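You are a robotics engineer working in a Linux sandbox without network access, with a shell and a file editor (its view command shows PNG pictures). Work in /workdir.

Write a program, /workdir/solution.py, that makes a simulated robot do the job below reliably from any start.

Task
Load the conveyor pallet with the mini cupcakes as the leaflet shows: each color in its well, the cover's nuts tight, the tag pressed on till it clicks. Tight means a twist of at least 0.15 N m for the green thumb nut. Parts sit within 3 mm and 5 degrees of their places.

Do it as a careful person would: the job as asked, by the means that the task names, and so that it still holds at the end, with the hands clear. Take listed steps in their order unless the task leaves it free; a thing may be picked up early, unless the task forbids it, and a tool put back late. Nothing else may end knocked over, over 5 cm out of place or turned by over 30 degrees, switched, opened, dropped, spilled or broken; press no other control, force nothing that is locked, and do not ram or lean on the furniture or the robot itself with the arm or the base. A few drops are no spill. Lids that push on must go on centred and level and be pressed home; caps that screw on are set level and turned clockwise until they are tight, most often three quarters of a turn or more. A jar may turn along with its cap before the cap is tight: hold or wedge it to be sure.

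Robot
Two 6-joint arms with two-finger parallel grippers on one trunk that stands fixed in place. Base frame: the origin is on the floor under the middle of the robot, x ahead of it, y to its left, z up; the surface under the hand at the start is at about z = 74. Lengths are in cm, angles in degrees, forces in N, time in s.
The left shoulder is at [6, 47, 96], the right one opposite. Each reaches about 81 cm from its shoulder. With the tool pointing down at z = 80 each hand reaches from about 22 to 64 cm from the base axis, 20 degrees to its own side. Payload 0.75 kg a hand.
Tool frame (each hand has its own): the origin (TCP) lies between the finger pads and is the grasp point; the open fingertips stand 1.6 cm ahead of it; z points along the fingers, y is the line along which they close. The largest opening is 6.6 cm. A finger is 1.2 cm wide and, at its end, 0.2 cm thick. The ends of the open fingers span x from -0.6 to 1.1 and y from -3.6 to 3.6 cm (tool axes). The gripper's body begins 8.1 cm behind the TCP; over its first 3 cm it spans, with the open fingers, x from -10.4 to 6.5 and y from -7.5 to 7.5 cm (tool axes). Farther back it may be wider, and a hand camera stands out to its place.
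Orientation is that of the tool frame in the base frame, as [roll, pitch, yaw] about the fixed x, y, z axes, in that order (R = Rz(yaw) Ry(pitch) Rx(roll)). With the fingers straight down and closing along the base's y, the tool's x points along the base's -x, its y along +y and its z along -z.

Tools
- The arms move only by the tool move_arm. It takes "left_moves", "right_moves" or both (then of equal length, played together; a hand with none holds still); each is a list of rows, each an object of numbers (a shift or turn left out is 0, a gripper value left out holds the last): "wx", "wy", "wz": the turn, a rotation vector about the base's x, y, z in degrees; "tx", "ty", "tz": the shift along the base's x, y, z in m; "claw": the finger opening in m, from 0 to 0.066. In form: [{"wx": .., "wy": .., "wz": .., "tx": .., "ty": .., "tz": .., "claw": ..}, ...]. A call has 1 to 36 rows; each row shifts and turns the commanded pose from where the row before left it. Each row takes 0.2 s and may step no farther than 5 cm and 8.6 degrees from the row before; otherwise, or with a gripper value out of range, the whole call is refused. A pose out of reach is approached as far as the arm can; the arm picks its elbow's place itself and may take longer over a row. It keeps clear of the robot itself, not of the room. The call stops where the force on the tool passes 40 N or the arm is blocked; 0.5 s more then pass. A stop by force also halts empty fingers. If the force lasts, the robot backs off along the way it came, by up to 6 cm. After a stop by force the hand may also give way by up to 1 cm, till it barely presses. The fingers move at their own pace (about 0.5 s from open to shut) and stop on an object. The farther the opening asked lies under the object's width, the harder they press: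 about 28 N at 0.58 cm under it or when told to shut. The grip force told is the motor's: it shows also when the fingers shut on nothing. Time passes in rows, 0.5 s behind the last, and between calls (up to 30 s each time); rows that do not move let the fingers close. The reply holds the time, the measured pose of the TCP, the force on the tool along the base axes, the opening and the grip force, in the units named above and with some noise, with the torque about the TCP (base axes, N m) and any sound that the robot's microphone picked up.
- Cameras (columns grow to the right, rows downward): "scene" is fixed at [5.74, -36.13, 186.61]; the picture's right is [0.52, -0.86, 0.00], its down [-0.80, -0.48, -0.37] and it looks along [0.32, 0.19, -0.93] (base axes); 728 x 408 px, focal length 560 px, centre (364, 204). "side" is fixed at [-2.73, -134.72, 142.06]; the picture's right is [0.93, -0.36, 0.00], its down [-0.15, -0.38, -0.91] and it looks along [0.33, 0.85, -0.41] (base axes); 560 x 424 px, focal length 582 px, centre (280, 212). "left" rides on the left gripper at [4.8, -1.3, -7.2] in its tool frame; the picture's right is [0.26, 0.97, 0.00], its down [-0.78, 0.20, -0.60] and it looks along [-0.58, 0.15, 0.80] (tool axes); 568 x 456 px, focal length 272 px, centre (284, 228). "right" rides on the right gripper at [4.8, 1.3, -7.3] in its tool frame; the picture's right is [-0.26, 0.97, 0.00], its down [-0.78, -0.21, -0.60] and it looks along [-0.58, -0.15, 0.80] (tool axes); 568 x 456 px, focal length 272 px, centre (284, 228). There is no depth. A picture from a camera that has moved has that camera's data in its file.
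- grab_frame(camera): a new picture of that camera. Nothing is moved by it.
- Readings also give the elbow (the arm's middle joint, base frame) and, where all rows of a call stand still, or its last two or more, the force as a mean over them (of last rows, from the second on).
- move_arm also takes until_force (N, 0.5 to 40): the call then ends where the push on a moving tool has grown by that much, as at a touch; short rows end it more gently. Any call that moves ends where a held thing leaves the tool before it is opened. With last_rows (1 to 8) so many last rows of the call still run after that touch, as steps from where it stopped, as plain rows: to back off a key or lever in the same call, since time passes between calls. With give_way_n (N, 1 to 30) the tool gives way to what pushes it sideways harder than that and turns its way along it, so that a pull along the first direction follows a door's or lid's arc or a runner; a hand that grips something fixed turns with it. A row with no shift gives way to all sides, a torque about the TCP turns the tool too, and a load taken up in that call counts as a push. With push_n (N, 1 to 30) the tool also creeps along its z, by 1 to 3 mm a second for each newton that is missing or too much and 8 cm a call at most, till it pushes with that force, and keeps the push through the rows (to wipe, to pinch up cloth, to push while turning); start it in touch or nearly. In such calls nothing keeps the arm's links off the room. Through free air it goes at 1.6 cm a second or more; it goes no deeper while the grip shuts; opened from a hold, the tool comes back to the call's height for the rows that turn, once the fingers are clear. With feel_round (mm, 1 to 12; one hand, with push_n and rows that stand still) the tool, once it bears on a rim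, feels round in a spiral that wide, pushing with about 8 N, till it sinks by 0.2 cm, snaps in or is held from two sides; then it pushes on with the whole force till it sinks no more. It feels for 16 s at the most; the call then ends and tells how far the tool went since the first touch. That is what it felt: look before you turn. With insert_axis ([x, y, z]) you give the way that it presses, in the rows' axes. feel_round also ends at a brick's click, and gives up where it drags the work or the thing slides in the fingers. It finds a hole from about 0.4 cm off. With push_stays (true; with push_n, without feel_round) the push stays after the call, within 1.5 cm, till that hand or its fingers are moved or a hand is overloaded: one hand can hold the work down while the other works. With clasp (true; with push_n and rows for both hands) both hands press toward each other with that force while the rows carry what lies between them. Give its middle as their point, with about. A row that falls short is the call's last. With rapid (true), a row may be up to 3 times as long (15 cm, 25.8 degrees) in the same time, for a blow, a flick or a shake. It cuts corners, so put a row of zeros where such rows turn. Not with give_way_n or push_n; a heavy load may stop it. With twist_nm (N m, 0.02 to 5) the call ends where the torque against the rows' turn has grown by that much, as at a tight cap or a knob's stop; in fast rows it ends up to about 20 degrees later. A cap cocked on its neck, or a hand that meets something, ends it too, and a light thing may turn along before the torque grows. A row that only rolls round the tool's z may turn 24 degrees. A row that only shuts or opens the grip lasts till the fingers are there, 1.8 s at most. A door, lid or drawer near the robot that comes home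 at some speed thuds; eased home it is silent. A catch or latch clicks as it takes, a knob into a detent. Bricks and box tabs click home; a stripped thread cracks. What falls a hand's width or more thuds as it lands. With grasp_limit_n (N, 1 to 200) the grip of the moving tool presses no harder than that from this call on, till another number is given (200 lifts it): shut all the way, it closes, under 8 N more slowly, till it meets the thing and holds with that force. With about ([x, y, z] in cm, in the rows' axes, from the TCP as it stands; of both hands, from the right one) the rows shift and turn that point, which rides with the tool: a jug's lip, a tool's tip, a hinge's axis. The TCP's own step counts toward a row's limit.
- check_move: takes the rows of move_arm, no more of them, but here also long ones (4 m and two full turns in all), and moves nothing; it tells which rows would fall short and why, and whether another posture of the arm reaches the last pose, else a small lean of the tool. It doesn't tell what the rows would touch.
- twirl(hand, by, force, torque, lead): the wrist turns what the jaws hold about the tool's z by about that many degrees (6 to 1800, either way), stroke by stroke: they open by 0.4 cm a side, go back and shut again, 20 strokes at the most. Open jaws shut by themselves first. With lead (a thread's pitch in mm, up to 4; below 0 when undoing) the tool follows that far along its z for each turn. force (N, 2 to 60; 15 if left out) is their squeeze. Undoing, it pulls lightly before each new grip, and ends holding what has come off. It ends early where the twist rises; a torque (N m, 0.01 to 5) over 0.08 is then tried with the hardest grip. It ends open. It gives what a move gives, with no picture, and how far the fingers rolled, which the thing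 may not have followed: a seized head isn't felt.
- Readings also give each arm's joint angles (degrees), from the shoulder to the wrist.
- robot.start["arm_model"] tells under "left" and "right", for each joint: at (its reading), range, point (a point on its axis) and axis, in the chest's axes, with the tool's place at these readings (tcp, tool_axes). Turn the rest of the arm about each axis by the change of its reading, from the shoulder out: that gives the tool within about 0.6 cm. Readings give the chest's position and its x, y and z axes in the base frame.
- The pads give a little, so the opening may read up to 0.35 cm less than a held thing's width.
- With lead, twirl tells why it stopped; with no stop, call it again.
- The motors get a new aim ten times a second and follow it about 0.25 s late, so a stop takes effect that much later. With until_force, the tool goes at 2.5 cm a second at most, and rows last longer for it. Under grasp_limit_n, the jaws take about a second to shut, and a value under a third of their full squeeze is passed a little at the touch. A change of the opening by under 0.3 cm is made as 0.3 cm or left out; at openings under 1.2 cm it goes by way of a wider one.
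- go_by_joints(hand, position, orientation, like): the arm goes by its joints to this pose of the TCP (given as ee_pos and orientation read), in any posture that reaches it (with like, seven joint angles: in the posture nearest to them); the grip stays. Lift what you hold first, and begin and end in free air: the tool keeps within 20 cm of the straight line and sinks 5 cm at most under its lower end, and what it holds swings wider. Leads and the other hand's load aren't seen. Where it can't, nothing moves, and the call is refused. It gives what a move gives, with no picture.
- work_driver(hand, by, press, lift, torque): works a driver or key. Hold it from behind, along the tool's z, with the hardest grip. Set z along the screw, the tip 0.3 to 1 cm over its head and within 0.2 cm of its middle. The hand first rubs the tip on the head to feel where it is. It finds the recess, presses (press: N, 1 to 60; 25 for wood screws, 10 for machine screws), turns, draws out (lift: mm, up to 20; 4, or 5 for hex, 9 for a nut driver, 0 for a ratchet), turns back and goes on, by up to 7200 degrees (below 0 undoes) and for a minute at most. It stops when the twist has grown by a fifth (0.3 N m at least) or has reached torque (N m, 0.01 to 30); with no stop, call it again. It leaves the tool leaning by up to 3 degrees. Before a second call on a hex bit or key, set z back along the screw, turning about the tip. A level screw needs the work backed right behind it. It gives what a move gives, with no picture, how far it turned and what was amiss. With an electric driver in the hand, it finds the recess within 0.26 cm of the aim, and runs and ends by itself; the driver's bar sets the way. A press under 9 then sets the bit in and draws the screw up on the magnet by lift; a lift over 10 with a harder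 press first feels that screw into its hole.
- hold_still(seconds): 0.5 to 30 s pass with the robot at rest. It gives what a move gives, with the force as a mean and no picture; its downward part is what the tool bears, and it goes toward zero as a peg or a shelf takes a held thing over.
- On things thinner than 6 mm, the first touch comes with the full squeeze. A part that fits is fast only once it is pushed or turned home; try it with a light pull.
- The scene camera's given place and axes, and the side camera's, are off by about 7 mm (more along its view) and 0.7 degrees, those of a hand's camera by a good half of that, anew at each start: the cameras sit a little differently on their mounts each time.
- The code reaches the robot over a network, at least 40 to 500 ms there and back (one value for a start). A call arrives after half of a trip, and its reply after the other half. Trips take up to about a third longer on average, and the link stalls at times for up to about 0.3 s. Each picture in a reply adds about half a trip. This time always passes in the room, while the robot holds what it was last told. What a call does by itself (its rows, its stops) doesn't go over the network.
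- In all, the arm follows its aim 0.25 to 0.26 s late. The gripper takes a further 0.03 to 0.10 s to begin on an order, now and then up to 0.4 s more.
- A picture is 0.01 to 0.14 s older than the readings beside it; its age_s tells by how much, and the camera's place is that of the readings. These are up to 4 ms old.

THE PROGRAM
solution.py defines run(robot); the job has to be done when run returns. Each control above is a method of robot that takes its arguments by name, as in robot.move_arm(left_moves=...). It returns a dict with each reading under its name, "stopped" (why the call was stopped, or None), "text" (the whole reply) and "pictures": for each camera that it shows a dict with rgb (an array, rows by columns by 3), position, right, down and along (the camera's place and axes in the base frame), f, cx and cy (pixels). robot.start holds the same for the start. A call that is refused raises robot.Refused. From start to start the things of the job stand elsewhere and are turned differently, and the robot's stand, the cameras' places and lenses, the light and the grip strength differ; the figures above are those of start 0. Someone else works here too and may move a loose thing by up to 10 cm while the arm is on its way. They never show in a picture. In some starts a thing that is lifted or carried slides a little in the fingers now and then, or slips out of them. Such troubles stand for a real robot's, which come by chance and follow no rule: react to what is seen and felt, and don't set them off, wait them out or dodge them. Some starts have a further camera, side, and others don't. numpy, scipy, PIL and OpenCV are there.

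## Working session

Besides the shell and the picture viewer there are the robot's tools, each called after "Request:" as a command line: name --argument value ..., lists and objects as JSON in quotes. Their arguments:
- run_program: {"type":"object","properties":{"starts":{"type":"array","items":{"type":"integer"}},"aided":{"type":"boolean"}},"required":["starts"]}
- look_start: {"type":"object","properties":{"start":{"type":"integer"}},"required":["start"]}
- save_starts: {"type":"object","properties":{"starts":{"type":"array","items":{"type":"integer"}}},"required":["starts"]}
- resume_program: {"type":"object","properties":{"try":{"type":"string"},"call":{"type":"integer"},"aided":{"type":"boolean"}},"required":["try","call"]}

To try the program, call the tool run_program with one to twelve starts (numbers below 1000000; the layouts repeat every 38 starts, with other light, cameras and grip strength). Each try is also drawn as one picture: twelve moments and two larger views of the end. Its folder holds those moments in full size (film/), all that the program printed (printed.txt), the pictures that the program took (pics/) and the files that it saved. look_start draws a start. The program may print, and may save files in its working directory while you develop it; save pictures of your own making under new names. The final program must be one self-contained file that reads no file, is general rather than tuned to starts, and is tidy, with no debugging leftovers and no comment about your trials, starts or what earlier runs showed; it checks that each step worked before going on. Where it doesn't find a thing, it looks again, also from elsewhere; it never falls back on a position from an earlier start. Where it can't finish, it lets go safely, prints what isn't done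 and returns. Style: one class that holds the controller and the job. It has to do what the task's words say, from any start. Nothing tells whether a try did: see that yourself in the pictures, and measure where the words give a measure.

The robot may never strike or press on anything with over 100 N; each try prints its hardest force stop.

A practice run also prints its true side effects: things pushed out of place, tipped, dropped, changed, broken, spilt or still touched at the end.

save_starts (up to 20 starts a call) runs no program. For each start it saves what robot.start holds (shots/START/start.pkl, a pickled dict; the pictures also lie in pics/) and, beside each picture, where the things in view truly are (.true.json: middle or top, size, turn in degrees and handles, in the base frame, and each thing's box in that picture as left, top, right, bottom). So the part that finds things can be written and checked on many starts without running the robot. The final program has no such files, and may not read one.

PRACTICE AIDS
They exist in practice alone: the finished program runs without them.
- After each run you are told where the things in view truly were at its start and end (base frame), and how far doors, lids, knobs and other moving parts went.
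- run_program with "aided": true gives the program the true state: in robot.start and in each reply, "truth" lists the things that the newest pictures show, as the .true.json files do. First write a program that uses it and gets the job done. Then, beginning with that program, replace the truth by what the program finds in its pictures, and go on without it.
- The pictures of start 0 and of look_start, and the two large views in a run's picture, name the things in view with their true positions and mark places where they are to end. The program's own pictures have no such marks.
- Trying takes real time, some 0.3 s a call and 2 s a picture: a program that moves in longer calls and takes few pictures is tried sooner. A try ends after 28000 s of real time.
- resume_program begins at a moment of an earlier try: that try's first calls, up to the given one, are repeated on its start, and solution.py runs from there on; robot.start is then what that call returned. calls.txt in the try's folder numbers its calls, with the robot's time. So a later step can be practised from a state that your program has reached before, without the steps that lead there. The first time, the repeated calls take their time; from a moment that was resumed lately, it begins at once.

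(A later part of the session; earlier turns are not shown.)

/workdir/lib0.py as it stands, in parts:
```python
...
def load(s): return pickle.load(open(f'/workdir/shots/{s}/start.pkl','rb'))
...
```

```bash
cd /workdir && cat src/50_core.py src/55_survey.py
```

```text
# ---------------------------------------------------------------- the controller and the job

class PalletLoader:
    """Keeps one estimate of the arms' errors and of where all things are, and does the job with it."""

    def __init__(self, robot):
        self.robot, self.reply = robot, robot.start
        self.state, self.doubt = np.zeros(0), np.zeros((0, 0))
        self.arms, self.cameras = {}, {}
        for hand in HANDS:
            joints = read_joints(hand, robot.start)
            tool = forward(hand, joints)[0]
            errors = self.add_state(rad(np.r_[DRIFT, [2.0] * 6, 0, 0.1, 0.15, 0.6, 0.6, 0, 0, 0, 0, 0.3, 0.3, 0]))
            self.arms[hand] = SimpleNamespace(joints=joints, command=tool, errors=errors, lag=np.zeros(6),
                                              push=0.0, parked=False,
                                              fingers=self.add_thing("fingers", np.eye(4), [0.03] * 3 + [0] * 3, hand))
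            self.cameras[hand] = self.add_thing("camera", inv(tool) @ self.camera_pose(robot.start["pictures"][hand]),
                                                np.r_[0.3, 0.3, 0.5, rad([0.5] * 3)], hand)
        for name in set(robot.start["pictures"]) - set(HANDS):
            self.cameras[name] = self.add_thing("camera", self.camera_pose(robot.start["pictures"][name]),
                                                np.r_[0.7, 0.7, 1.2, rad([0.8] * 3)])
        self.pallet, self.leaflet = (self.add_thing(kind, None, np.zeros(6)) for kind in ("pallet", "leaflet"))
        self.load = [self.add_thing(seat.kind, None, np.zeros(6), seat=seat) for step in STEPS for seat in step]
        self.nest, self.cover = (part for part in self.load if not part.colour)
        self.parts = [self.nest, self.pallet, self.leaflet, self.cover] + [part for part in self.load if part.colour]
        self.table = self.workplace = self.taken_from = None
        self.clicked = False

    # ------------------------------------------------------------ the estimate

    @staticmethod
    def camera_pose(picture):
        axes = np.stack([picture["right"], picture["down"], picture["along"]], 1)
        return frame(picture["position"], Rotation.from_matrix(axes).as_matrix())

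    @property
    def things(self):
        """The parts whose places are known."""
        return [part for part in self.parts if part.base is not None]

    def add_state(self, spread):
        at = slice(len(self.state), len(self.state) + len(spread))
        self.state, self.doubt = np.pad(self.state, (0, len(spread))), np.pad(self.doubt, (0, len(spread)))
        self.doubt[at, at] = np.diag(np.square(spread))
        return at

    def add_thing(self, kind, base, spread, parent=None, seat=None):
        return SimpleNamespace(at=self.add_state(spread), kind=kind, parent=parent, base=base,
                               seat=seat, colour=seat and seat.colour, done=False, heights=[], twists=[])

    def joint_errors(self, hand, joints):
        """How a joint's true angle hangs on the arm's errors: drift, offset, sag and play."""
        torques = gravity_torques(hand, joints)
        return np.hstack([np.eye(6), np.eye(6), np.diag(torques), np.diag(np.tanh(torques / 0.05))])

    def locate(self, what):
        """The pose of a hand's tool or of a thing, and its twist for each number of the state."""
        slope = np.zeros((6, len(self.state)))
        if what is None:
            return np.eye(4), slope
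        if isinstance(what, str):
            arm = self.arms[what]
            errors = self.joint_errors(what, arm.joints)
            pose, axes, points = forward(what, arm.joints + errors @ self.state[arm.errors])
            slope[:, arm.errors] = np.vstack([np.cross(points, axes).T, axes.T]) @ errors
            return pose, slope
        pose, slope = self.locate(what.parent)
        pose = pose @ what.base @ nudge(self.state[what.at])
        slope[:, what.at] = twists(pose)
        return pose, slope

    def pose(self, what):
        return self.locate(what)[0]

    def relation(self, thing, other):
        """The thing's pose in the other's axes, and its step in its own axes for each number of the state."""
        (pose, slope), (other_pose, other_slope) = self.locate(thing), self.locate(other)
        return inv(other_pose) @ pose, inv(twists(pose)) @ (slope - other_slope)

    def attach(self, thing, parent, spread, base=None):
        """From now on the thing rides with the parent: where it is, or anew at the given base."""
        change = np.eye(len(self.state))
        thing.base, change[thing.at] = self.relation(thing, parent) if base is None else (base, 0)
        self.doubt = change @ self.doubt @ change.T
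        thing.parent = parent
        self.state[thing.at] = 0
        self.loosen(thing, spread)

    def loosen(self, thing, spread):
        self.doubt[thing.at, thing.at] += np.diag(np.square(spread))

    def take_readings(self, reply):
        self.reply = reply
        self.clicked |= any(sound in str(reply.get("heard")) for sound in ("snap", "click"))
        for hand, arm in self.arms.items():
            joints = read_joints(hand, reply)
            kept = np.exp(-norm(joints - arm.joints) / rad(40))
            arm.joints = joints
            drift = slice(arm.errors.start, arm.errors.start + 6)
            self.state[drift] *= kept
            self.doubt[drift] *= kept
            self.doubt[:, drift] *= kept
            self.doubt[drift, drift] += (1 - kept ** 2) * np.diag(rad(DRIFT) ** 2)
        return reply

    def opening(self, hand):
        return self.reply[hand + "_grip_width"]

    # ------------------------------------------------------------ looking

    def grab(self, camera):
        return self.robot.grab_frame(camera=camera)["pictures"][camera]

    def look(self, camera, *things):
        """Corrects the estimate by a new picture, and tells for each thing whether it was seen."""
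        picture = self.grab(camera)
        return [self.observe(camera, picture, thing) for thing in things]

    def blind_spots(self, camera, picture):
        if camera in HANDS:
            return finger_mask(picture, self.relation(self.cameras[camera], camera)[0], self.opening(camera))
        return np.zeros(picture["rgb"].shape[:2], np.uint8)

    def observe(self, camera, picture, thing):
        lens = self.cameras[camera]
        mask, eye_pose = self.blind_spots(camera, picture), self.pose(lens)
        others = [(other.kind, inv(self.pose(other))) for other in self.things if other is not thing]

        def hidden(points, pixels, pose):
            if thing.kind == "fingers":
                return np.zeros(len(points), bool)
            return (mask[tuple(pixels.round().astype(int).T[::-1])] > 0) | obscured(
                thing, apply(eye_pose @ pose, points), eye_pose[:3, 3], others)

        pose, _, doubt = self.sighting(thing, lens)
        fit = fit_edges(picture, thing, pose, doubt, hidden)
        if fit and (fit.part < 0.8 or fit.surprise > 20):
            slack = SLACK_HELD if thing.parent in HANDS else SLACK_RESTING
            moved = fit_edges(picture, thing, pose, doubt + np.diag(slack ** 2), hidden)
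            if moved and moved.part > max(0.7, fit.part + (0.1 if fit.surprise < 20 else -0.02)) and moved.surprise < 20:
                self.loosen(thing, slack)
                fit = moved
        self.last_fit = fit
        if fit is None or fit.length < 25:
            return None
        if fit.part < 0.6 or fit.surprise > 25:
            return False
        self.correct(thing, lens, fit.pose, fit.info, fit.pull)
        return True

    def sighting(self, thing, lens):
        """The thing's relation to a camera, and the covariance of that pose in one picture."""
        pose, slope = self.relation(thing, lens)
        shake = inv(twists(pose)) * np.r_[[0.01] * 3, rad([0.03] * 3)]
        return pose, slope, slope @ self.doubt @ slope.T + shake @ shake.T

    def correct(self, thing, lens, seen, info, pull):
        """Takes in a measurement of the thing's pose in the camera's axes, given as normal equations at seen."""
        before = self.state.copy()
        for _ in range(3):
            pose, slope, doubt = self.sighting(thing, lens)
            gain = self.doubt @ slope.T @ inv(np.eye(6) + info @ doubt)
            self.state = before + gain @ (pull - info @ (own_step(seen, pose) + slope @ (before - self.state)))
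        self.doubt -= gain @ info @ slope @ self.doubt
        self.doubt = (self.doubt + self.doubt.T) / 2

    # ------------------------------------------------------------ moving

    def joints_for(self, hand, pose):
        """The joint readings at which the tool truly has this pose."""
        joints = inverse(hand, pose)
        return joints - self.joint_errors(hand, joints) @ self.state[self.arms[hand].errors]

    def play(self, rows, **options):
        """Plays rows for one hand or both. A stop ends the step that is under way."""
        for first in range(0, max(map(len, rows.values())), 36):
            moves = {hand + "_moves": own[first:first + 36] for hand, own in rows.items()}
            reply = self.take_readings(self.robot.move_arm(**moves, **options))
            if reply["stopped"]:
                for hand in rows:
                    self.arms[hand].command = forward(hand, self.arms[hand].joints)[0]
                raise RuntimeError(reply["stopped"])
        return reply

    def lead(self, hand, joints, way):
        """How far the command has to be ahead of each joint, for its load and for its friction on the given way."""
        torques = gravity_torques(hand, joints) + self.arms[hand].push * jacobian(hand, joints)[2] / 100
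        return self.arms[hand].lag - SAG * torques + way * (FRICTION + LOAD_FRICTION * np.abs(torques))

    def follow(self, paths, free=False, **options):
        """Moves each hand along its path. A joint's command leads it by its friction and lets it rest at the end;
        in free air the lead is corrected by where the joint ends."""
        steps, ends = {}, {}
        for hand, poses in paths.items():
            arm = self.arms[hand]
            aim, way, commands = arm.joints.copy(), np.zeros(6), []
            shift = arm.joints - self.joints_for(hand, self.pose(hand))
            for pose in poses:
                joints = self.joints_for(hand, pose) + shift
                due = np.abs(joints - aim) > rad(0.03)
                way[due], aim[due] = np.sign(joints - aim)[due], joints[due]
                commands.append(aim + self.lead(hand, aim, way))
            commands += [commands[-1]] * 2 + [aim + self.lead(hand, aim, 0.0)]
            commands = [arm.command] + [forward(hand, joints)[0] for joints in commands]
            steps[hand] = np.array([pose_error(*pair) for pair in zip(commands[1:], commands)])
            arm.command, arm.parked, ends[hand] = commands[-1], False, (aim, np.abs(way))
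        counts = np.ceil(np.max([np.maximum(norm(own[:, :3], axis=1) / 4.9, norm(own[:, 3:], axis=1) / rad(8.5))
                                 for own in steps.values()], 0).clip(1)).astype(int)
        reply = self.play({hand: [row_of(step) for step in np.repeat(own / counts[:, None], counts, 0)]
                           for hand, own in steps.items()}, **options)
        for hand, (aim, moved) in ends.items():
            self.arms[hand].lag += 0.35 * free * moved * np.clip(aim - self.arms[hand].joints, -0.006, 0.006)
        return reply

    def move(self, hand, *goals, step=3.0, free=True, **options):
        poses = [self.pose(hand)]
        for goal in goals:
            poses += path_between(hand, poses[-1], goal, step)
        return self.follow({hand: poses[1:]}, free, **options)

    def settle(self, hand, goal, within, tries=3):
        for _ in range(tries):
            error = pose_error(goal, self.pose(hand))
            if norm(error[:3]) < within and norm(error[3:]) < within / 12:
                break
            self.move(hand, goal, step=1.0)
        if norm(pose_error(goal, self.pose(hand))[:3]) > 0.9:
            raise RuntimeError(f"the {hand} hand doesn't get to its place")

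    def resume_control(self, hand):
        """In free air, gives the arm an outright command for where it is, so that later rows add to a known one."""
        arm = self.arms[hand]
        arm.command = forward(hand, arm.joints + self.lead(hand, arm.joints, 0.0))[0]
        self.take_readings(self.robot.go_by_joints(
            hand=hand, position=arm.command[:3, 3].tolist(), like=list(self.reply[hand + "_joint angles"]),
            orientation=Rotation.from_matrix(arm.command[:3, :3]).as_euler("xyz", degrees=True).tolist()))

    def grip(self, hand, width, **options):
        """Opens or shuts the fingers, and waits till they are there or stand."""
        self.play({hand: [{"claw": width / 100}]}, **options)
        before = width
        for _ in range(5):
            if abs(self.opening(hand) - before) > 0.15:
                before = self.opening(hand)
                self.play({hand: [{}]})

    def held_by(self, hand):
        return next((thing for thing in self.things if thing.parent == hand), None)

    def obstacles(self, *without):
        return [(thing.kind, self.pose(thing)) for thing in self.things if thing.parent not in HANDS and thing not in without]

    def in_way_of(self, hand):
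        return self.obstacles() + [("hand", self.pose(OTHER[hand]))]

    def travel(self, hand, goal):
        """Goes to the goal, up, over and down, as low as is clear of everything."""
        start, held = self.pose(hand), self.held_by(hand)
        points, obstacles = hand_points(self.opening(hand)), self.in_way_of(hand)
        if held:
            points = np.vstack([points, apply(self.relation(held, hand)[0], footprint(held.kind))])
        for height in np.arange(min(start[2, 3], goal[2, 3]), 112, 1.5):
            over = [raised(pose, max(0, height - pose[2, 3])) for pose in (start, goal)]
            if gaps(over[:1] + path_between(hand, *over, 2.0), points, obstacles).min() > (2.8 if held else 1.5):
                stops = [pose for pose, end in zip(over, (start, goal)) if pose[2, 3] > end[2, 3]]
                return self.move(hand, *stops, goal, step=2.5 if held else 4.0)
        raise RuntimeError(f"the {hand} hand has no clear way")

    def park(self, *hands):
        """Takes the hands back over the robot's own stand, out of the cameras' and each other's way."""
        for hand in hands:
            if not self.arms[hand].parked:
                self.travel(hand, PARKED[hand])
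                self.arms[hand].parked = True

    def aim_camera(self, hand, target, distance, least_lean=0, roll=0, swings=(0, -25, 25, -50, 50)):
        """Goes to a free pose from which the hand's camera has the target so far away, clear of the fingers.
        Tells whether there is one."""
        ray = self.relation(self.cameras[hand], hand)[0] @ [*(distance * np.array([0, -0.4, 0.92])), 1]
        for lean in range(least_lean, 66, 4):
            for swing in swings:
                turn = tool_pose((0, 0, 0), bearing(hand, target) + rad(swing), rad(lean))[:3, :3] @ rot_z(rad(roll))
                pose = frame(target - turn @ ray[:3], turn)
                if reachable(hand, pose, 0.3) and gaps([pose], hand_points(OPEN), self.in_way_of(hand)).min() > 3:
                    self.travel(hand, pose)
                    return True
        return False

    # ------------------------------------------------------------ finding the parts

    def over_pallet(self, part, pose):
        return part.seat is not None and self.pallet.base is not None and distance_to(
            SOLIDS["pallet"][:1], apply(inv(self.pose(self.pallet)), [[*pose[:2, 3], TABLE + 0.5]]))[0] < 0

    def spot(self, part, camera, picture, poses):
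        """Confirms the part where it was, or else finds it anew at one of the poses. Tells whether it is seen."""
        lens = self.cameras[camera]
        twins = [self.pose(other) for other in self.things if other is not part and part.colour and other.colour == part.colour]
        poses = [pose for pose in poses if all(norm((pose - twin)[:2, 3]) > 2 for twin in twins)]
        if part.base is not None and any(norm((pose - self.pose(part))[:2, 3]) < 1.5 for pose in poses):
            if self.observe(camera, picture, part):
                return True
        for pose in poses:
            kept, high = (self.state.copy(), self.doubt.copy(), part.base), self.over_pallet(part, pose)
            self.attach(part, None, np.r_[5, 5, 0.01, rad([0.1, 0.1, 10])] + high * SLACK_FALLEN, pose)
            seen = self.relation(part, lens)[0]
            ray = np.r_[inv(seen)[:3, 3] / norm(seen[:3, 3]), 0, 0, 0]
            info = (np.diag([1, 1, 1, 0, 0, 130]) - np.outer(ray, ray)) / 0.4 ** 2
            if high:
                part.base = pose @ frame(ray[:3] / ray[2] * 1.5)
                seen = self.relation(part, lens)[0]
            self.correct(part, lens, seen, info, np.zeros(6))
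            if self.observe(camera, picture, part):
                return True
            self.state, self.doubt, part.base = kept
        return False

    def search(self, camera, parts, on_pallet=False):
        """Looks for the parts on the table, or on the pallet too, and gives those that the picture doesn't show."""
        picture, unseen = self.grab(camera), []
        mask, lens = self.blind_spots(camera, picture), self.cameras[camera]
        for part in self.parts:
            if part in parts:
                find = find_by_colour if part.colour else find_by_outline
                if not self.spot(part, camera, picture, find(picture, self.pose(lens), mask, part)):
                    unseen.append(part)
            hides = part is self.cover or not part.colour and part.parent is None and not (on_pallet and part is self.pallet)
            if hides and part.base is not None:
                cover_up(mask, picture, self.relation(part, lens)[0], SOLIDS[part.kind])
        return unseen

    def recheck(self, part):
        """Looks closely at a part that was left on the pallet, and forgets its place if it isn't there."""
        hand = nearest_hand(self.pose(part))
        self.grip(hand, OPEN)
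        for lean in (10, 30):
            if self.aim_camera(hand, self.pose(part)[:3, 3], 24, lean) and self.look(hand, *self.marks(), part)[-1]:
                break
        else:
            part.parent = part.base = None
        self.park(hand)

    def survey(self):
        """Finds all that isn't seated: with the fixed cameras, and then with the hands' own."""
        self.park(*HANDS)
        for part in self.load:
            if part.parent and not part.done:
                self.recheck(part)
        unseen = [part for part in self.parts if part.parent is None]
        for camera in sorted(set(self.cameras) - set(HANDS)):
            unseen = unseen and self.search(camera, unseen)
        for hand in HANDS:
            for x, y in ((33, 12), (52, 8), (52, 32), (35, 40)):
                if unseen and self.aim_camera(hand, np.array([x, y * SIDE[hand], TABLE]), 34, 10):
                    unseen = self.search(hand, unseen)
            if unseen and self.pallet.base is not None and self.aim_camera(hand, self.pose(self.pallet)[:3, 3], 30, 5):
                unseen = self.search(hand, unseen, on_pallet=True)
            self.park(hand)
        lost = [name_of(part) for part in self.parts if part.base is None and part is not self.leaflet]
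        if lost:
            raise RuntimeError("can't find the " + ", the ".join(lost))
        if self.table is None:
            known = np.vstack([apply(pose, footprint(kind)) for kind, pose in self.obstacles()])
            self.table = known[:, :2].min(0), known[:, :2].max(0)

    def calibrate(self, hand):
        """Shows the pallet to the hand's camera from several sides, and the fingertips before it.
        That tells the errors of the arm and of the camera."""
        target = min(apply(self.pose(self.pallet), [(9, -2, PALLET_TOP), (-9, -2, PALLET_TOP)]),
                     key=lambda place: norm(place - SHOULDER[hand]))
        views = ((34, 15, 0), (27, 10, 65), (27, 10, -65), (27, 35, 0), (22, -5, 0))
        self.park(OTHER[hand])
        self.grip(hand, OPEN)
        seen = [self.look(hand, self.pallet, self.arms[hand].fingers)[0]
                for view in views if self.aim_camera(hand, target, *view)]
        if seen.count(True) < 3:
            raise RuntimeError(f"the {hand} camera doesn't find the pallet")

    def expect(self, hand, *things):
        for thing, seen in zip(things, self.look(hand, *things)):
            if not seen:
                raise RuntimeError(f"the {name_of(thing)} isn't where it should be")
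```

```bash
cd /workdir && cat src/60_skills.py src/70_job.py src/90_run.py
```

```text
    # ------------------------------------------------------------ taking and setting down

    def reach_for(self, hand, thing, hold, opening):
        """Brings the open fingers round a thing, looking at it on the way."""
        self.grip(hand, opening)
        self.travel(hand, backed(self.pose(thing) @ hold, 9))
        for back in (4.5, 0):
            self.expect(hand, thing)
            self.move(hand, backed(self.pose(thing) @ hold, back), step=1.5)
        self.expect(hand, thing)
        self.settle(hand, self.pose(thing) @ hold, 0.1)

    def holds(self, hand, kind):
        return abs(self.opening(hand) - GRIPS[kind].width) < 0.4 and self.reply[hand + "_grasp_force"] > 1

    def close_on(self, hand, kind):
        self.grip(hand, 0, grasp_limit_n=GRIPS[kind].squeeze)
        if not self.holds(hand, kind):
            raise RuntimeError(f"the {hand} hand has no hold of the {kind}")

    def take(self, part, plan):
        hand = plan.hand
        self.park(OTHER[hand])
        self.reach_for(hand, part, plan.hold, GRIPS[part.kind].opening)
        self.close_on(hand, part.kind)
        self.taken_from = part.parent, self.relation(part, part.parent)[0]
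        self.attach(part, hand, np.r_[0.15, 0.15, 0.05, rad([1.2, 1.2, 2])])
        self.move(hand, raised(self.pose(hand), 3), step=1.0)
        self.watch(hand)

    def check_hold(self, hand):
        part = self.held_by(hand)
        if not self.holds(hand, part.kind):
            raise RuntimeError(f"the {name_of(part)} has left the fingers")
        self.loosen(part, np.r_[0.03, 0.03, 0.03, rad([0.3, 0.3, 0.3])])
        return part

    def watch(self, hand, *marks):
        """Checks how the held part lies in the fingers. Tells whether the picture shows one of the marks, too."""
        part = self.check_hold(hand)
        *shown, held = self.look(hand, *marks, part)
        if held is False:
            raise RuntimeError(f"the {name_of(part)} has shifted in the fingers")
        return any(shown)

    def marks(self):
        """What shows where the pallet is."""
        return [self.pallet] + [self.nest] * (self.nest.done and not self.cover.done)

    def tool_for(self, hand, parent, place, height=0.0):
        """The tool's pose at which the held part is so high over a place, given in the parent's axes."""
        return self.pose(parent) @ raised(place, height) @ inv(self.relation(self.held_by(hand), hand)[0])

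    def hover(self, hand, parent, place, high, low):
        """Carries the held part over the place, and brings it down by sight to just above it."""
        marks = self.marks() if parent else []
        self.travel(hand, self.tool_for(hand, parent, place, high))
        if not self.watch(hand, *marks) and marks:
            raise RuntimeError("the pallet isn't where it should be")
        self.move(hand, self.tool_for(hand, parent, place, low), step=1.2)
        self.watch(hand, *marks)
        self.settle(hand, self.tool_for(hand, parent, place, low), 0.07)

    def lower(self, hand, parent, place, height):
        self.move(hand, self.tool_for(hand, parent, place, height), step=0.5, free=False)

    def let_go(self, hand, parent, place, spread):
        part = self.held_by(hand)
        self.grip(hand, GRIPS[part.kind].opening)
        self.attach(part, parent, spread, place)

    def rise(self, hand, by=5.0):
        self.move(hand, raised(self.pose(hand), by), step=1.5)

    def check_seat(self, hand, part, place, within):
        seen = self.look(hand, *self.marks(), part)[-1]
        if not seen or norm(own_step(place, self.relation(part, self.pallet)[0])[:3]) > within:
            raise RuntimeError(f"the {name_of(part)} doesn't sit in its place")

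    def set_down(self, hand, parent, place):
        part = self.held_by(hand)
        self.hover(hand, parent, place, 5.0 if parent else 3.0, 1.7)
        self.lower(hand, parent, place, 0.0)
        self.let_go(hand, parent, place, np.r_[0.25, 0.25, 0.15 if parent else 0.02, rad([1.5, 1.5, 1.5])])
        self.rise(hand)
        self.expect(hand, part)

    # ------------------------------------------------------------ making room

    def seat_of(self, part, shift=(0, 0, 0)):
        return frame(shift) @ self.pose(self.pallet) @ part.seat.pose

    def over_seat(self, part):
        return part.parent is self.pallet and norm((self.pose(part) - self.seat_of(part))[:2, 3]) < 0.4

    def loose_parts(self):
        return [part for part in self.load if part.parent is None]

    def pair_up(self, shift=(0, 0, 0)):
        """Gives each of two like parts the seat that suits it better."""
        for pair in combinations(self.loose_parts(), 2):
            if pair[0].colour and pair[0].colour == pair[1].colour:
                kept, swapped = (sum(effort(part.kind, self.pose(part), self.seat_of(owner, shift))
                                     for part, owner in zip(pair, owners)) for owners in (pair, pair[::-1]))
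                if swapped < kept - 0.1:
                    pair[0].seat, pair[1].seat = pair[1].seat, pair[0].seat

    def put_aside(self, part, shift=(0, 0, 0), in_the_way=lambda kind, pose: False):
        """Moves a small part to a free spot from which its seat is easy to reach. Tells whether it could."""
        start, obstacles, radius = self.pose(part), self.obstacles(part), SOLIDS[part.kind][0][2]
        xs, ys = (np.arange(low + radius, high - radius, 1.5) for low, high in zip(*self.table))
        places = np.array([(x, y, TABLE) for x in xs for y in ys])
        room = np.min([sweep_gap(self.pose(self.pallet), shift, places), norm(places - start[:3, 3], axis=1)] + [
            distance_to(SOLIDS[kind], apply(inv(pose), places + UP)) for kind, pose in obstacles], 0) - radius
        seat, tried = self.seat_of(part, shift), []

        def cost(place, gap):
            spot = upright(place)
            return (lean_cost(least_lean(start, spot)) + 2 * effort(part.kind, spot, seat) + 0.15 * max(0, 5.5 - gap) ** 2
                    + 0.02 * norm(place - start[:3, 3]) + 0.2 * max(0, away(nearest_hand(spot), spot) - 54))

        for place, _ in sorted(zip(places[room > 2.4], room[room > 2.4]), key=lambda spot: cost(*spot)):
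            if len(tried) < 20 and all(norm(place - old) > 4 for old in tried) and not in_the_way(part.kind, upright(place)):
                tried.append(place)
                plan = plan_carry(part.kind, start, upright(place), obstacles)
                if plan:
                    self.take(part, plan)
                    self.set_down(plan.hand, None, upright(place) @ plan.turn)
                    return True
        return False

    def fetch(self, part):
        """Takes the part so that it can be seated; gives the hand and the part's place on the pallet."""
        for _ in range(3):
            plan = plan_carry(part.kind, self.pose(part), self.seat_of(part), self.obstacles(part), seating=True)
            if plan:
                self.take(part, plan)
                return plan.hand, part.seat.pose @ plan.turn
            if not part.colour and not plan_carry(part.kind, self.pose(part), self.seat_of(part), [], seating=True):
                self.workplace = None
                break
            nearest = sorted((other for other in self.loose_parts() if other.colour),
                             key=lambda other: norm((self.pose(other) - self.pose(part))[:3, 3]))
            if not any(self.put_aside(other) for other in nearest[:3]):
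                break
        raise RuntimeError(f"no hand can bring the {name_of(part)} to its place")

    def stud_reach(self, shift=(0, 0, 0)):
        return max(away(nearest_hand(seat), seat) for seat in (self.seat_of(part, shift) for part in self.load if part.kind == "nut"))

    def plan_slide(self):
        """How far to slide the pallet, so that upright hands reach its studs and all seats are easy to reach,
        how each hand holds its stud on the way (not at all if it may stay), and whether that place suits all parts."""
        pallet, loose = self.pose(self.pallet), self.loose_parts()
        starts = [self.pose(part) for part in loose]
        outlines = [apply(start, footprint(part.kind)) for part, start in zip(loose, starts)]
        large = self.obstacles(*(thing for thing in self.things if thing.parent or thing.colour), self.pallet)
        walls = np.vstack([np.zeros((1, 3))] + [apply(pose, footprint(kind)) for kind, pose in large])
        costs = {}
        for shift in ((x, y, 0) for x in np.arange(-21, 7, 1.5) for y in np.arange(-24, 25, 1.5)):
            slides, strip = any(shift), apply(pallet, footprint("pallet"))[:, 0].min() + shift[0] - self.table[0][0]
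            if slides and (sweep_gap(pallet, shift, walls).min() < 1.5 or strip < 5.3):
                continue
            self.pair_up(shift)
            short = max(0, self.stud_reach(shift) - (55.8 if slides else 57.3))
            costs[shift] = slides + 0.05 * norm(shift) + 20 * (short > 0) + short + sum(
                effort(part.kind, start, self.seat_of(part, shift)) * (0.5 if part.colour else 1.2)
                + slides * (sweep_gap(pallet, shift, outline).min() < 1.5) for part, start, outline in zip(loose, starts, outlines))
        boxed_in = [(part.kind, start) for part, start in zip(loose, starts)
                    if part.colour and not plan_carry(part.kind, start, start, large)]
        choices = []
        for shift in sorted(costs, key=costs.get):
            holds = self.stud_holds(shift, large) if any(shift) else {}
            if holds is not None:
                plans = [plan_carry(part.kind, start, self.seat_of(part, shift), [], seating=True)
                         for part, start in zip(loose, starts) if not part.colour]
                plans += [plan_carry(kind, start, start, self.once_loaded(shift)) for kind, start in boxed_in]
                choices.append((costs[shift] + 15 * plans.count(None), shift, holds, all(plans)))
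                if all(plans) or len(choices) > 30:
                    break
        _, shift, holds, suits = min(choices)
        self.pair_up(shift)
        return np.array(shift), holds, suits

    def stud_holds(self, shift, obstacles):
        """Each hand's pose in the pallet's axes as it holds the stud on its side for a slide, or None."""
        pallet, holds = self.pose(self.pallet), {}
        for hand, stud in zip(HANDS, sorted((frame((x, y, 0)) for x, y in STUDS), key=lambda stud: -(pallet @ stud)[1, 3])):
            plan = plan_carry("stud", pallet @ stud, frame(shift) @ pallet @ stud, obstacles, hands=[hand])
            if plan is None:
                return None
            holds[hand] = stud @ plan.hold
        return holds

    def once_loaded(self, shift):
        """The large obstacles, as they will be when the pallet has slid and its cover is on."""
        return ([(part.kind, self.seat_of(part, shift)) for part in (self.nest, self.cover)]
                + [("pallet", frame(shift) @ self.pose(self.pallet))] + self.obstacles(self.pallet, *self.load))

    def slide_paths(self, shift, starts):
        count = int(norm(shift) / 0.7) + 3
        return {hand: [frame(shift * part) @ start for part in (1 - np.cos(np.linspace(0, np.pi, count))) / 2]
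                for hand, start in starts.items()}

    def slide(self, shift, holds):
        """Draws the pallet over the table, each hand by one of its studs."""
        self.park(*HANDS)
        for hand, hold in holds.items():
            self.reach_for(hand, self.pallet, hold, GRIPS["stud"].opening)
        for hand in HANDS:
            self.close_on(hand, "stud")
        before = np.mean([self.pose(hand)[:3, 3] for hand in HANDS], 0)
        try:
            self.follow(self.slide_paths(shift, {hand: self.pose(hand) for hand in HANDS}))
        finally:
            went = (np.mean([self.pose(hand)[:3, 3] for hand in HANDS], 0) - before) * (1, 1, 0)
            self.attach(self.pallet, None, np.r_[0.4, 0.4, 0.01, rad([0.1, 0.1, 2])], frame(went) @ self.pose(self.pallet))
        self.follow({hand: [self.pose(hand)] for hand in HANDS})
        for hand in HANDS:
            self.grip(hand, GRIPS["stud"].opening)
        for hand in HANDS:
            self.rise(hand, 8)
            self.expect(hand, self.pallet)

    def clear_up(self, shift, holds):
        """Puts aside the small parts that are in the way of the slide, or that the loaded pallet would cut off."""
        pallet = self.pose(self.pallet)
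        hands = sum(self.slide_paths(shift, {hand: pallet @ hold for hand, hold in holds.items()}).values(), [])

        loaded = self.once_loaded(shift)

        def blocks(kind, pose):
            return bool(holds) and (sweep_gap(pallet, shift, apply(pose, footprint(kind))).min() < 1.5
                                    or gaps(hands, hand_points(GRIPS["stud"].opening), [(kind, pose)]).min() < 0.6)

        def in_the_way(kind, pose):
            plan = not blocks(kind, pose) and plan_carry(kind, pose, pose, loaded)
            return not plan or plan.cost > 9

        for _ in self.load:
            parts = [part for part in self.loose_parts() if part.colour and in_the_way(part.kind, self.pose(part))]
            parts.sort(key=lambda part: (part.kind != "cupcake", -self.pose(part)[1, 3]))
            if not any(self.put_aside(part, shift, in_the_way) for part in parts):
                break
        for part in parts:
            if blocks(part.kind, self.pose(part)):
                raise RuntimeError(f"the {name_of(part)} is in the pallet's way")

    def make_room(self):
        for _ in range(3):
            shift, holds, suits = self.plan_slide()
            self.clear_up(shift, holds)
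            if holds:
                self.slide(shift, holds)
            if not holds or suits and self.stud_reach() < 57.5:
                break
        self.workplace = self.pose(self.pallet)

    # ------------------------------------------------------------ the leaflet's steps

    def fit_plate(self, plate):
        """Puts the nest or the cover over the two studs, while the other hand's camera watches the far one."""
        hand, place = self.fetch(plate)
        helper, top = OTHER[hand], STUD_TOP - SEAT[plate.kind]

        def ear_height():
            """How high the higher ear is; inf if that isn't seen. From right above, the clear cover shows badly."""
            self.check_hold(hand)
            own = self.look(hand, *self.marks(), *[plate] * (plate is self.nest))
            *shown, seen = self.look(helper, *self.marks(), plate)
            if not any(shown + own[:len(shown)]):
                raise RuntimeError("the pallet isn't where it should be")
            ears = apply(self.relation(plate, self.pallet)[0], [(x, y, 0) for x, y in STUDS])
            return np.inf if seen is False else ears[:, 2].max()

        self.travel(hand, self.tool_for(hand, self.pallet, place, 6.5 if plate is self.cover else 4.5))
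        end = min(apply(self.pose(self.pallet), [(0.75 * x, y, STUD_TOP) for x, y in STUDS]),
                  key=lambda point: norm(point - SHOULDER[helper]))
        slant = bearing(helper, end) - yaw_of(self.pose(self.pallet))
        across = [swing for swing in (0, -15, 15, -30, 30) if abs(np.sin(slant + rad(swing))) > 0.55]
        self.grip(helper, OPEN)
        if not any(self.aim_camera(helper, end, distance, 29, swings=across) for distance in (21, 25, 29)):
            helper = hand
        ear_height()
        self.move(hand, self.tool_for(hand, self.pallet, place, top + 0.9), step=1.2)
        ear_height()
        for _ in range(3):
            self.settle(hand, self.tool_for(hand, self.pallet, place, top + 0.35), 0.07, 4)
            ear_height()
            wiggle = [upright((radius * np.cos(k * np.pi / 4), radius * np.sin(k * np.pi / 4), top - 0.3 - 0.022 * k),
                              rad(3 * radius * np.sin(k * np.pi / 2.7)))
                      for k in range(22) for radius in [0.16 * min(1, k / 6, (21 - k) / 4)]]
            self.move(hand, *(self.tool_for(hand, self.pallet, place @ step) for step in wiggle), step=0.5, free=False)
            if ear_height() < STUD_TOP - 0.4:
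                break
        else:
            raise RuntimeError(f"the {plate.kind} doesn't go over the studs")
        self.lower(hand, self.pallet, place, -0.3)
        if ear_height() > SEAT[plate.kind] + 0.4:
            raise RuntimeError(f"the {plate.kind} doesn't go down")
        self.lower(hand, self.pallet, place, 0.0)
        self.let_go(hand, self.pallet, place, np.r_[0.1, 0.1, 0.1, rad([0.5, 0.3, 0.4])])
        self.rise(hand, 7)
        self.check_seat(helper, plate, place, 0.35)

    def seat_cupcake(self, cupcake):
        hand, place = self.fetch(cupcake)
        self.set_down(hand, self.pallet, place)
        self.check_seat(hand, cupcake, place, 0.6)

    def roll(self, hand, degrees, strokes, squeeze):
        """Strokes about the tool's own axis, clockwise with the fingers shut and back with them open. It ends
        shut after a turn, and gives the twist that the wrist then holds."""
        arm = self.arms[hand]
        forth, back = ([row_of(np.r_[0, 0, 0, arm.command[:3, 2] * rad(way * degrees / 3)])] * 3 + [{}] for way in (1, -1))
        rows = ([{"claw": 0.0}] + forth + [{"claw": TURN_OPENING / 100}] + back) * strokes
        arm.command = arm.command @ upright((0, 0, 0), rad(degrees))
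        return self.play({hand: rows[:-5]}, grasp_limit_n=squeeze)[hand + "_moment"][2]

    def screw_on(self, nut):
        """Sets the nut on its stud, and turns it until it is down on the cover and the twist is well over the least."""
        if not self.over_seat(nut):
            hand, place = self.fetch(nut)
            self.hover(hand, self.pallet, place, 4.5, STUD_TOP - SEAT["nut"] + 0.4)
            self.lower(hand, self.pallet, place, 0.3)
            self.watch(hand, self.pallet)
            self.let_go(hand, self.pallet, raised(place, 0.6), np.r_[0.05, 0.05, 0.15, rad([1, 1, 0])])
            nut.heights, nut.twists = [], []
        hand = nearest_hand(self.seat_of(nut))
        hold = (raised(nut.seat.pose, 0.1) @ hold_for("nut", 0 if nut.seat.pose[0, 3] < 0 else np.pi, 0)
                @ upright((0, 0, 0), rad(-STROKE / 2)))
        if norm((self.pose(hand) - self.pose(nut))[:3, 3]) > 4:
            self.park(OTHER[hand])
            self.reach_for(hand, nut, inv(self.relation(nut, self.pallet)[0]) @ hold, GRIPS["nut"].opening)
        self.loosen(self.pallet, [0.1, 0.1, 0, 0, 0, rad(0.4)])
        self.loosen(nut, [0, 0, 0.4, 0, 0, 0])
        state, doubt = self.state.copy(), self.doubt.copy()
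        for _ in range(30):
            self.grip(hand, TURN_OPENING)
            self.state, self.doubt = state.copy(), doubt.copy()         # the same view again adds no knowledge
            if not self.look(hand, self.pallet, nut)[1]:
                raise RuntimeError("the nut isn't on its stud")
            nut.heights.append(self.relation(nut, self.pallet)[0][2, 3])
            self.settle(hand, self.pose(self.pallet) @ hold, 0.1)
            if self.turn_nut(hand, nut):
                break
        else:
            raise RuntimeError("the nut doesn't get tight")
        self.grip(hand, GRIPS["nut"].opening)
        self.rise(hand)
        self.check_seat(hand, nut, nut.seat.pose, 0.5)

    def turn_nut(self, hand, nut):
        """Light strokes while the nut runs free, a firm one once it bears. Tells whether it is tight.
        The twist of the first strokes is the wrist's own friction."""
        friction = np.median(nut.twists[:6] or [0])
        bears = nut.heights[0] - nut.heights[-1] > 0.33 and max(nut.twists[6:] or [0]) > friction + 0.09
        nut.twists.append(self.roll(hand, STROKE, *((1, 25) if bears else (4, GRIPS["nut"].squeeze))))
        return bears and nut.twists[-1] > friction + TIGHT + 0.04

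    def press_on(self, tag):
        """Sets the tag on its pin and presses on it with the shut fingers, harder by steps, until it clicks."""
        if not self.over_seat(tag):
            hand, place = self.fetch(tag)
            self.hover(hand, self.pallet, place, 4.5, PIN_TOP - SEAT["tag"] + 0.4)
            self.lower(hand, self.pallet, place, 0.0)
            self.watch(hand, self.pallet)
            self.let_go(hand, self.pallet, raised(place, 0.1), np.r_[0.1, 0.1, 0.2, rad([2, 2, 0])])
            self.rise(hand, 4)
            self.check_seat(hand, tag, tag.seat.pose, 0.5)
        plan = plan_carry("tag", self.seat_of(tag), self.seat_of(tag), self.obstacles(tag), seating=True)
        if plan is None:
            raise RuntimeError("no hand reaches the tag")
        hand, tips = plan.hand, inv(self.relation(tag, self.pallet)[0]) @ tag.seat.pose @ frame(turn=plan.hold[:3, :3])
        self.park(OTHER[hand])
        self.reach_for(hand, tag, raised(tips, 2.3) @ frame((-0.3, 0, -TIP)), 0.0)
        self.move(hand, raised(self.pose(hand), -0.45), step=0.3, free=False)
        self.clicked = False
        try:
            for push in range(14, 100, 7):
                self.arms[hand].push = push
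                reply = self.follow({hand: [self.pose(hand)]})
                if self.clicked or norm(reply[hand + "_ft_force"]) > 35:
                    break
        finally:
            self.arms[hand].push = 0.0
        self.rise(hand)
        if not self.clicked:
            raise RuntimeError("the tag hasn't clicked")
        self.grip(hand, GRIPS["tag"].opening)
        self.check_seat(hand, tag, tag.seat.pose, 0.35)

    # ------------------------------------------------------------ the job

    def get_ready(self):
        for hand in HANDS:
            if not self.arms[hand].parked:
                self.resume_control(hand)
                self.move(hand, raised(self.pose(hand), 3), tool_pose([30, 30 * SIDE[hand], 102], rad(-35) * SIDE[hand]),
                          PARKED[hand], step=4.0)
                self.arms[hand].parked = True
        self.survey()
        for hand in HANDS:
            self.calibrate(hand)

    def fill(self, seats):
        """Fills one more of a step's seats: the hardest to reach first, but last those that need both hands."""
        def rank(part):
            cost = effort(part.kind, self.pose(part), self.seat_of(part))
            return part.parent is None, cost >= 5, -cost

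        moved = self.workplace is None or norm((self.pose(self.pallet) - self.workplace)[:3, 3]) > 2
        if moved and self.cover.parent is None:
            self.make_room()
        self.pair_up()
        part = min((part for part in self.load if not part.done and any(part.seat is seat for seat in seats)), key=rank)
        {"nest": self.fit_plate, "cupcake": self.seat_cupcake, "cover": self.fit_plate,
         "nut": self.screw_on, "tag": self.press_on}[part.kind](part)
        part.done = True

    def lose(self, part):
        """A part that has left the fingers is sought anew; over the pallet, first right under where it was."""
        pose = self.pose(part)
        if self.over_pallet(part, pose):
            under = upright([*pose[:2, 3], TABLE + SEAT[part.kind] + 0.3], yaw_of(pose))
            self.attach(part, self.pallet, SLACK_FALLEN, inv(self.pose(self.pallet)) @ under)
        else:
            part.parent = part.base = None

    def withdraw(self):
        """Puts back what a hand still holds, and takes the hands away."""
        for hand in sorted(HANDS, key=lambda hand: self.held_by(hand) is not None):
            part = self.held_by(hand)
            if part and not self.holds(hand, part.kind):
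                part = self.lose(part)
            if not self.arms[hand].parked:
                if not part:
                    self.grip(hand, min(OPEN, self.opening(hand) + 1.2))
                self.rise(hand, 4 if self.pose(hand)[2, 3] < 95 else 0)
                self.resume_control(hand)
                if part:
                    self.travel(hand, self.tool_for(hand, *self.taken_from, 2.0))
                    self.look(hand, part)
                    self.lower(hand, *self.taken_from, 0.0)
                    self.let_go(hand, *self.taken_from, SLACK_RESTING)
                    self.rise(hand)
                self.park(hand)

    def attempt(self, step, *arguments):
        """Does a step; after a mishap it puts things back, looks the table over and tries again."""
        for again in range(5):
            try:
                if again:
                    self.withdraw()
                    self.survey()
                step(*arguments)
                return True
            except (RuntimeError, self.robot.Refused) as mishap:
                print(f"At {self.reply['clock']:.0f} s: {mishap}")
        return False

    def work(self):
        if self.attempt(self.get_ready):
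            all(self.attempt(self.fill, step) for step in STEPS for _ in step)
        try:
            self.withdraw()
        except (RuntimeError, self.robot.Refused) as mishap:
            print(f"The hands could not be taken away: {mishap}")
        left = [name_of(part) for part in self.load if not part.done]
        print("Not done: " + ", ".join(left) if left else "The pallet is loaded.")


def run(robot):
    PalletLoader(robot).work()
```

```bash
cd /workdir && cat exp_base.py e0.py e2.py mk.sh ed.py refit.py v.py st.py dall.sh
```

```text
import pickle,sys,time
TRIES=3
np.set_printoptions(suppress=True,precision=2,linewidth=200)
KIND={'conveyor pallet':'pallet','nest plate':'nest','clear cover':'cover','green thumb nut':'nut','orange tag':'tag'}
MID={'cupcake':2.7,'nut':.8,'tag':.9,'nest':1.8,'cover':3.9,'pallet':1.9}
class Lab(PalletLoader):
    def __init__(s,robot):
        s.log=[]; s.out=open('log.txt','w'); s.truth=robot.start.get('truth'); s.npic=0; s.last_fit=None
        super().__init__(robot)
    def say(s,*a): print(*a,file=s.out,flush=True)
    def where(s):
        f=sys._getframe(2); n=[]
        while f and len(n)<4:
            if f.f_code.co_name not in('move','follow','look','expect','<listcomp>','<genexpr>','grab','play','wrapped','observe'): n.append(f.f_code.co_name)
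            f=f.f_back
        return '<'.join(n[:3])
    def grab(s,c):
        r=s.robot.grab_frame(camera=c); p=r['pictures'][c]; s.truth=r.get('truth'); s.npic+=1
        s.log.append(dict(cam=c,n=s.npic,tag=s.where(),clock=s.reply['clock'],pic={k:v for k,v in p.items() if k!='rgb'},truth=s.truth,fits=[],opening={h:s.opening(h) for h in HANDS}))
        s.note(); return p
    def note(s):
        e=s.log[-1]; e.update(eye=s.pose(s.cameras[e['cam']]),tools={h:s.pose(h) for h in HANDS},things=[(t.kind,t.colour,s.pose(t)) for t in s.things])
    def off(s,t):
        T=[a for a in s.truth or [] if KIND.get(a['name'],'cupcake' if 'mini' in a['name'] else None)==t.kind and (not t.colour or t.colour in a['name'])]
        if not T: return ''
        m=apply(s.pose(t),[0,0,MID[t.kind]]); a=min(T,key=lambda a:norm(m-a['centre']))
        return 'true %s tilt %s off %s'%(a['centre'],a['tilt'],m-a['centre'])
    def observe(s,c,p,t):
        f=super().observe(c,p,t); l=s.last_fit; e=s.log[-1]
        M=s.relation(t,t.parent)[0] if t.parent else None
        s.say('   #%d'%s.npic,e['tag'].split('<')[0],c,name_of(t),'ok' if f else 'BAD',*(('p%.2f l%d s%.0f'%(l.part,l.length,l.surprise),) if l else ()),s.off(t),*(('rel',M[:3,3],'tl %.1f'%np.degrees(np.arccos(min(1,s.pose(t)[2,2])))) if t.parent else ()))
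        e['fits'].append((t.kind,f,l and (l.edge.pixels.astype(np.float32),l.good,None))); s.note()
        return f
    def play(s,rows,**o):
        try: return super().play(rows,**o)
        finally:
            r=s.reply
            if r['stopped'] or r.get('heard') or 'heard' in r['text']: s.say('!!! t%.0f'%r['clock'],s.where(),r['stopped'],r.get('heard'),[l for l in r['text'].split('\n') if 'heard' in l])
    def follow(s,paths,free=False,**o):
        r=super().follow(paths,free,**o)
        for h,ps in paths.items():
            e=pose_error(ps[-1],s.pose(h)); s.say('t%.0f'%r['clock'],s.where(),h,ps[-1][:3,3],'err',e[:3],np.degrees(e[3:]).round(1),'F',r[h+'_ft_force'],'w',r[h+'_grip_width'],'push %d'%s.arms[h].push if s.arms[h].push else '')
        return r
    def close_on(s,h,k):
        try: super().close_on(h,k)
        finally: s.say('GRIP',h,k,s.opening(h),s.reply[h+'_grasp_force'])
    def roll(s,h,*a):
        m=super().roll(h,*a); s.say('ROLL',h,a,m,'w',s.opening(h),'lag %.2f'%np.degrees(inverse(h,s.arms[h].command)[5]-s.arms[h].joints[5]),'F',s.reply[h+'_ft_force']); return m
    def withdraw(s): s.say('== WITHDRAW'); super().withdraw()
    def attempt(s,step,*a):
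        for again in range(TRIES):
            try:
                if again: s.withdraw(); s.survey()
                step(*a); return True
            except (RuntimeError,s.robot.Refused) as m:
                print(f"At {s.reply['clock']:.0f} s: {m}"); s.say('== MISHAP',m)
        return False
    def save(s): pickle.dump(s.log,open('log.pkl','wb'))
def traced(name):
    def wrapped(s,*a,**k):
        s.say('== %s t%.0f'%(name,s.reply['clock']),*[name_of(x) if hasattr(x,'kind') else '%s lean %.0f cost %.1f'%(x.hand,np.degrees(np.arccos(-x.hold[2,2])),x.cost) if hasattr(x,'hold') else x if isinstance(x,np.ndarray) else '' for x in a])
        try: return getattr(PalletLoader,name)(s,*a,**k)
        except Exception as e: s.say('== FAILED',name,repr(e)); raise
    setattr(Lab,name,wrapped)
for n in 'survey calibrate take put_aside slide fit_plate seat_cupcake screw_on press_on'.split(): traced(n)
def run(robot):
    s=Lab(robot)
    try: s.work()
    finally: s.save()


def run(robot):
    s=Lab(robot)
    try:
        s.attempt(s.get_ready)
        s.attempt(s.press_on,s.load[-1])
        s.withdraw()
    finally: s.save()
#!/bin/bash
# mk.sh experiment.py  -> solution.py
cat src/*.py exp_base.py $1 > solution.py
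import glob
def sub(a,b):
    fs=[f for f in glob.glob('/workdir/src/*.py') if a in open(f).read()]
    assert len(fs)==1 and open(fs[0]).read().count(a)==1,(fs,a)
    t=open(fs[0]).read(); open(fs[0],'w').write(t.replace(a,b))
def between(a,z,b):
    fs=[f for f in glob.glob('/workdir/src/*.py') if a in open(f).read()]
    assert len(fs)==1 and open(fs[0]).read().count(a)==1,(fs,a)
    t=open(fs[0]).read(); i=t.index(a); j=t.index(z,i) if z else len(t); open(fs[0],'w').write(t[:i]+b+t[j:])
# refit.py out cols kind run:n,n
from tools import *
def refit(e,kind,colour=None,idx=0,step=np.zeros(6),spread=np.r_[.15,.15,.15,rad([.7,.7,.7])]):
    px(e); T=[t for t in e['things'] if t[0]==kind and (colour is None or t[1]==colour)][idx]
    thing=SimpleNamespace(kind=kind,colour=T[1]); others=[(k,inv(p)) for k,c,p in e['things'] if p is not T[2]]
    mask=finger_mask(e['pic'],inv(e['tools'][e['cam']])@e['eye'],e['opening'][e['cam']]) if e['cam'] in HANDS else np.zeros(e['pic']['rgb'].shape[:2],np.uint8)
    hid=lambda points,pixels,pose:(mask[tuple(pixels.round().astype(int).T[::-1])]>0)|obscured(thing,apply(e['eye']@pose,points),e['eye'][:3,3],others)
    P=inv(e['eye'])@T[2]
    f=fit_edges(e['pic'],thing,P@nudge(step),np.diag(spread**2),hid)
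    if f: f.off=own_step(P,f.pose)
    return f
if __name__=='__main__':
    import time
    a=sys.argv[1:]; ims=[]
    for x in a[3:]:
        r,ns=x.split(':'); L=rl(r)
        for n in ns.split(','):
            e=L[int(n)]; t=time.time(); f=refit(e,a[2])
            e['fits']=[(a[2],True,f and (f.edge.pixels,f.good))]
            print(x[:11],n,e['cam'],f and 'p%.2f l%d s%.0f'%(f.part,f.length,f.surprise),f and (f.off*[1,1,1,57,57,57]),'%.1fs'%(time.time()-t))
            ims.append(overlay(e,1,.8,r[-7:]+' #'+n))
    sheet(ims,int(a[1]),a[0])
# v.py out.png cols [raw] run:n,n ...
from tools import *
a=sys.argv[1:]; out,cols=a[0],int(a[1]); raw='raw' in a; ims=[]
for x in a[2:]:
    if ':' not in x: continue
    r,ns=x.split(':'); L=rl(r)
    for n in ns.split(','):
        e=px(L[int(n)])
        if raw: e['fits']=[]
        ims.append(overlay(e,1,.8,r[-7:]+' #'+n))
sheet(ims,cols,out)
import re,sys,glob,collections,numpy as np
np.set_printoptions(suppress=True,precision=2)
D=collections.defaultdict(list)
for f in sum((glob.glob('runs/%s*/log.txt'%r) for r in sys.argv[1:]),[]):
    pal=None
    for l in open(f):
        m=re.match(r'\s+#(\d+) (\S+) (\S+) (?:\w+ )?(\w+) ok .*true (\[.*?\]) tilt (\d+) off \[(.*?)\](?: rel \[(.*?)\])?',l)
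        if not m: continue
        off=np.array(m[7].split(),float)
        if m[4]=='pallet': pal=(m[1],off); continue
        if m[8] and pal and pal[0]==m[1]: D[m[2],m[4],m[3]].append(np.r_[off-pal[1],eval(m[5])[2]])
for k in sorted(D): a=np.array(D[k]); print(k,len(a),'mean',a.mean(0),'sd',a.std(0))
(python3 dry.py $(seq 0 18) > v/d0.txt &  python3 dry.py $(seq 19 37) > v/d1.txt; wait); cat v/d0.txt v/d1.txt | sed -E 's/\([0-5]\.[0-9]\)//g' | cut -c1-230
```

View /workdir/start0/pics/000_scene.png

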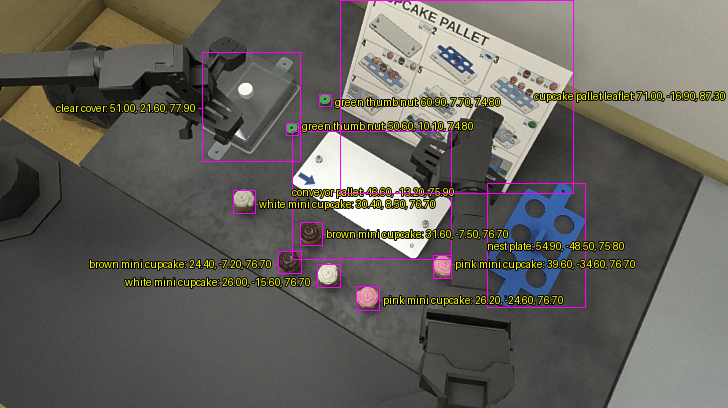

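```bash
cd /workdir && python3 -c "
import pickle
L=pickle.load(open('leaflets.pkl','rb'))
print(type(L),len(L))
x=L[0] if isinstance(L,list) else next(iter(L.items()))
print(type(x), getattr(x,'shape',None), [getattr(a,'shape',a) for a in x] if isinstance(x,tuple) else '')
"; ls shots | tr '\n' ' '; ls v | head -80; grep -l leaflets.pkl *.py
```

```text
<class 'dict'> 36
<class 'tuple'> None [0, (4, 4)]
0 1 10 11 12 13 14 15 16 17 18 19 2 20 21 22 23 24 25 26 27 28 29 3 30 31 32 33 34 35 36 37 4 5 6 7 8 9 a.png
b.png
d0.txt
d1.txt
dry0.png
dry1.png
dry19.png
dry21.png
dry29.png
dry31.png
dry33.png
dry34.png
dry7.png
dry9.png
fit0.png
fit11.png
fit4.png
lay.png
leaf2.png
leafs.png
maps.png
rest.png
sc0.png
sc12.png
sc18.png
sc24.png
sc30.png
sc36.png
sc6.png
z.png
d6.py
dry.py
```

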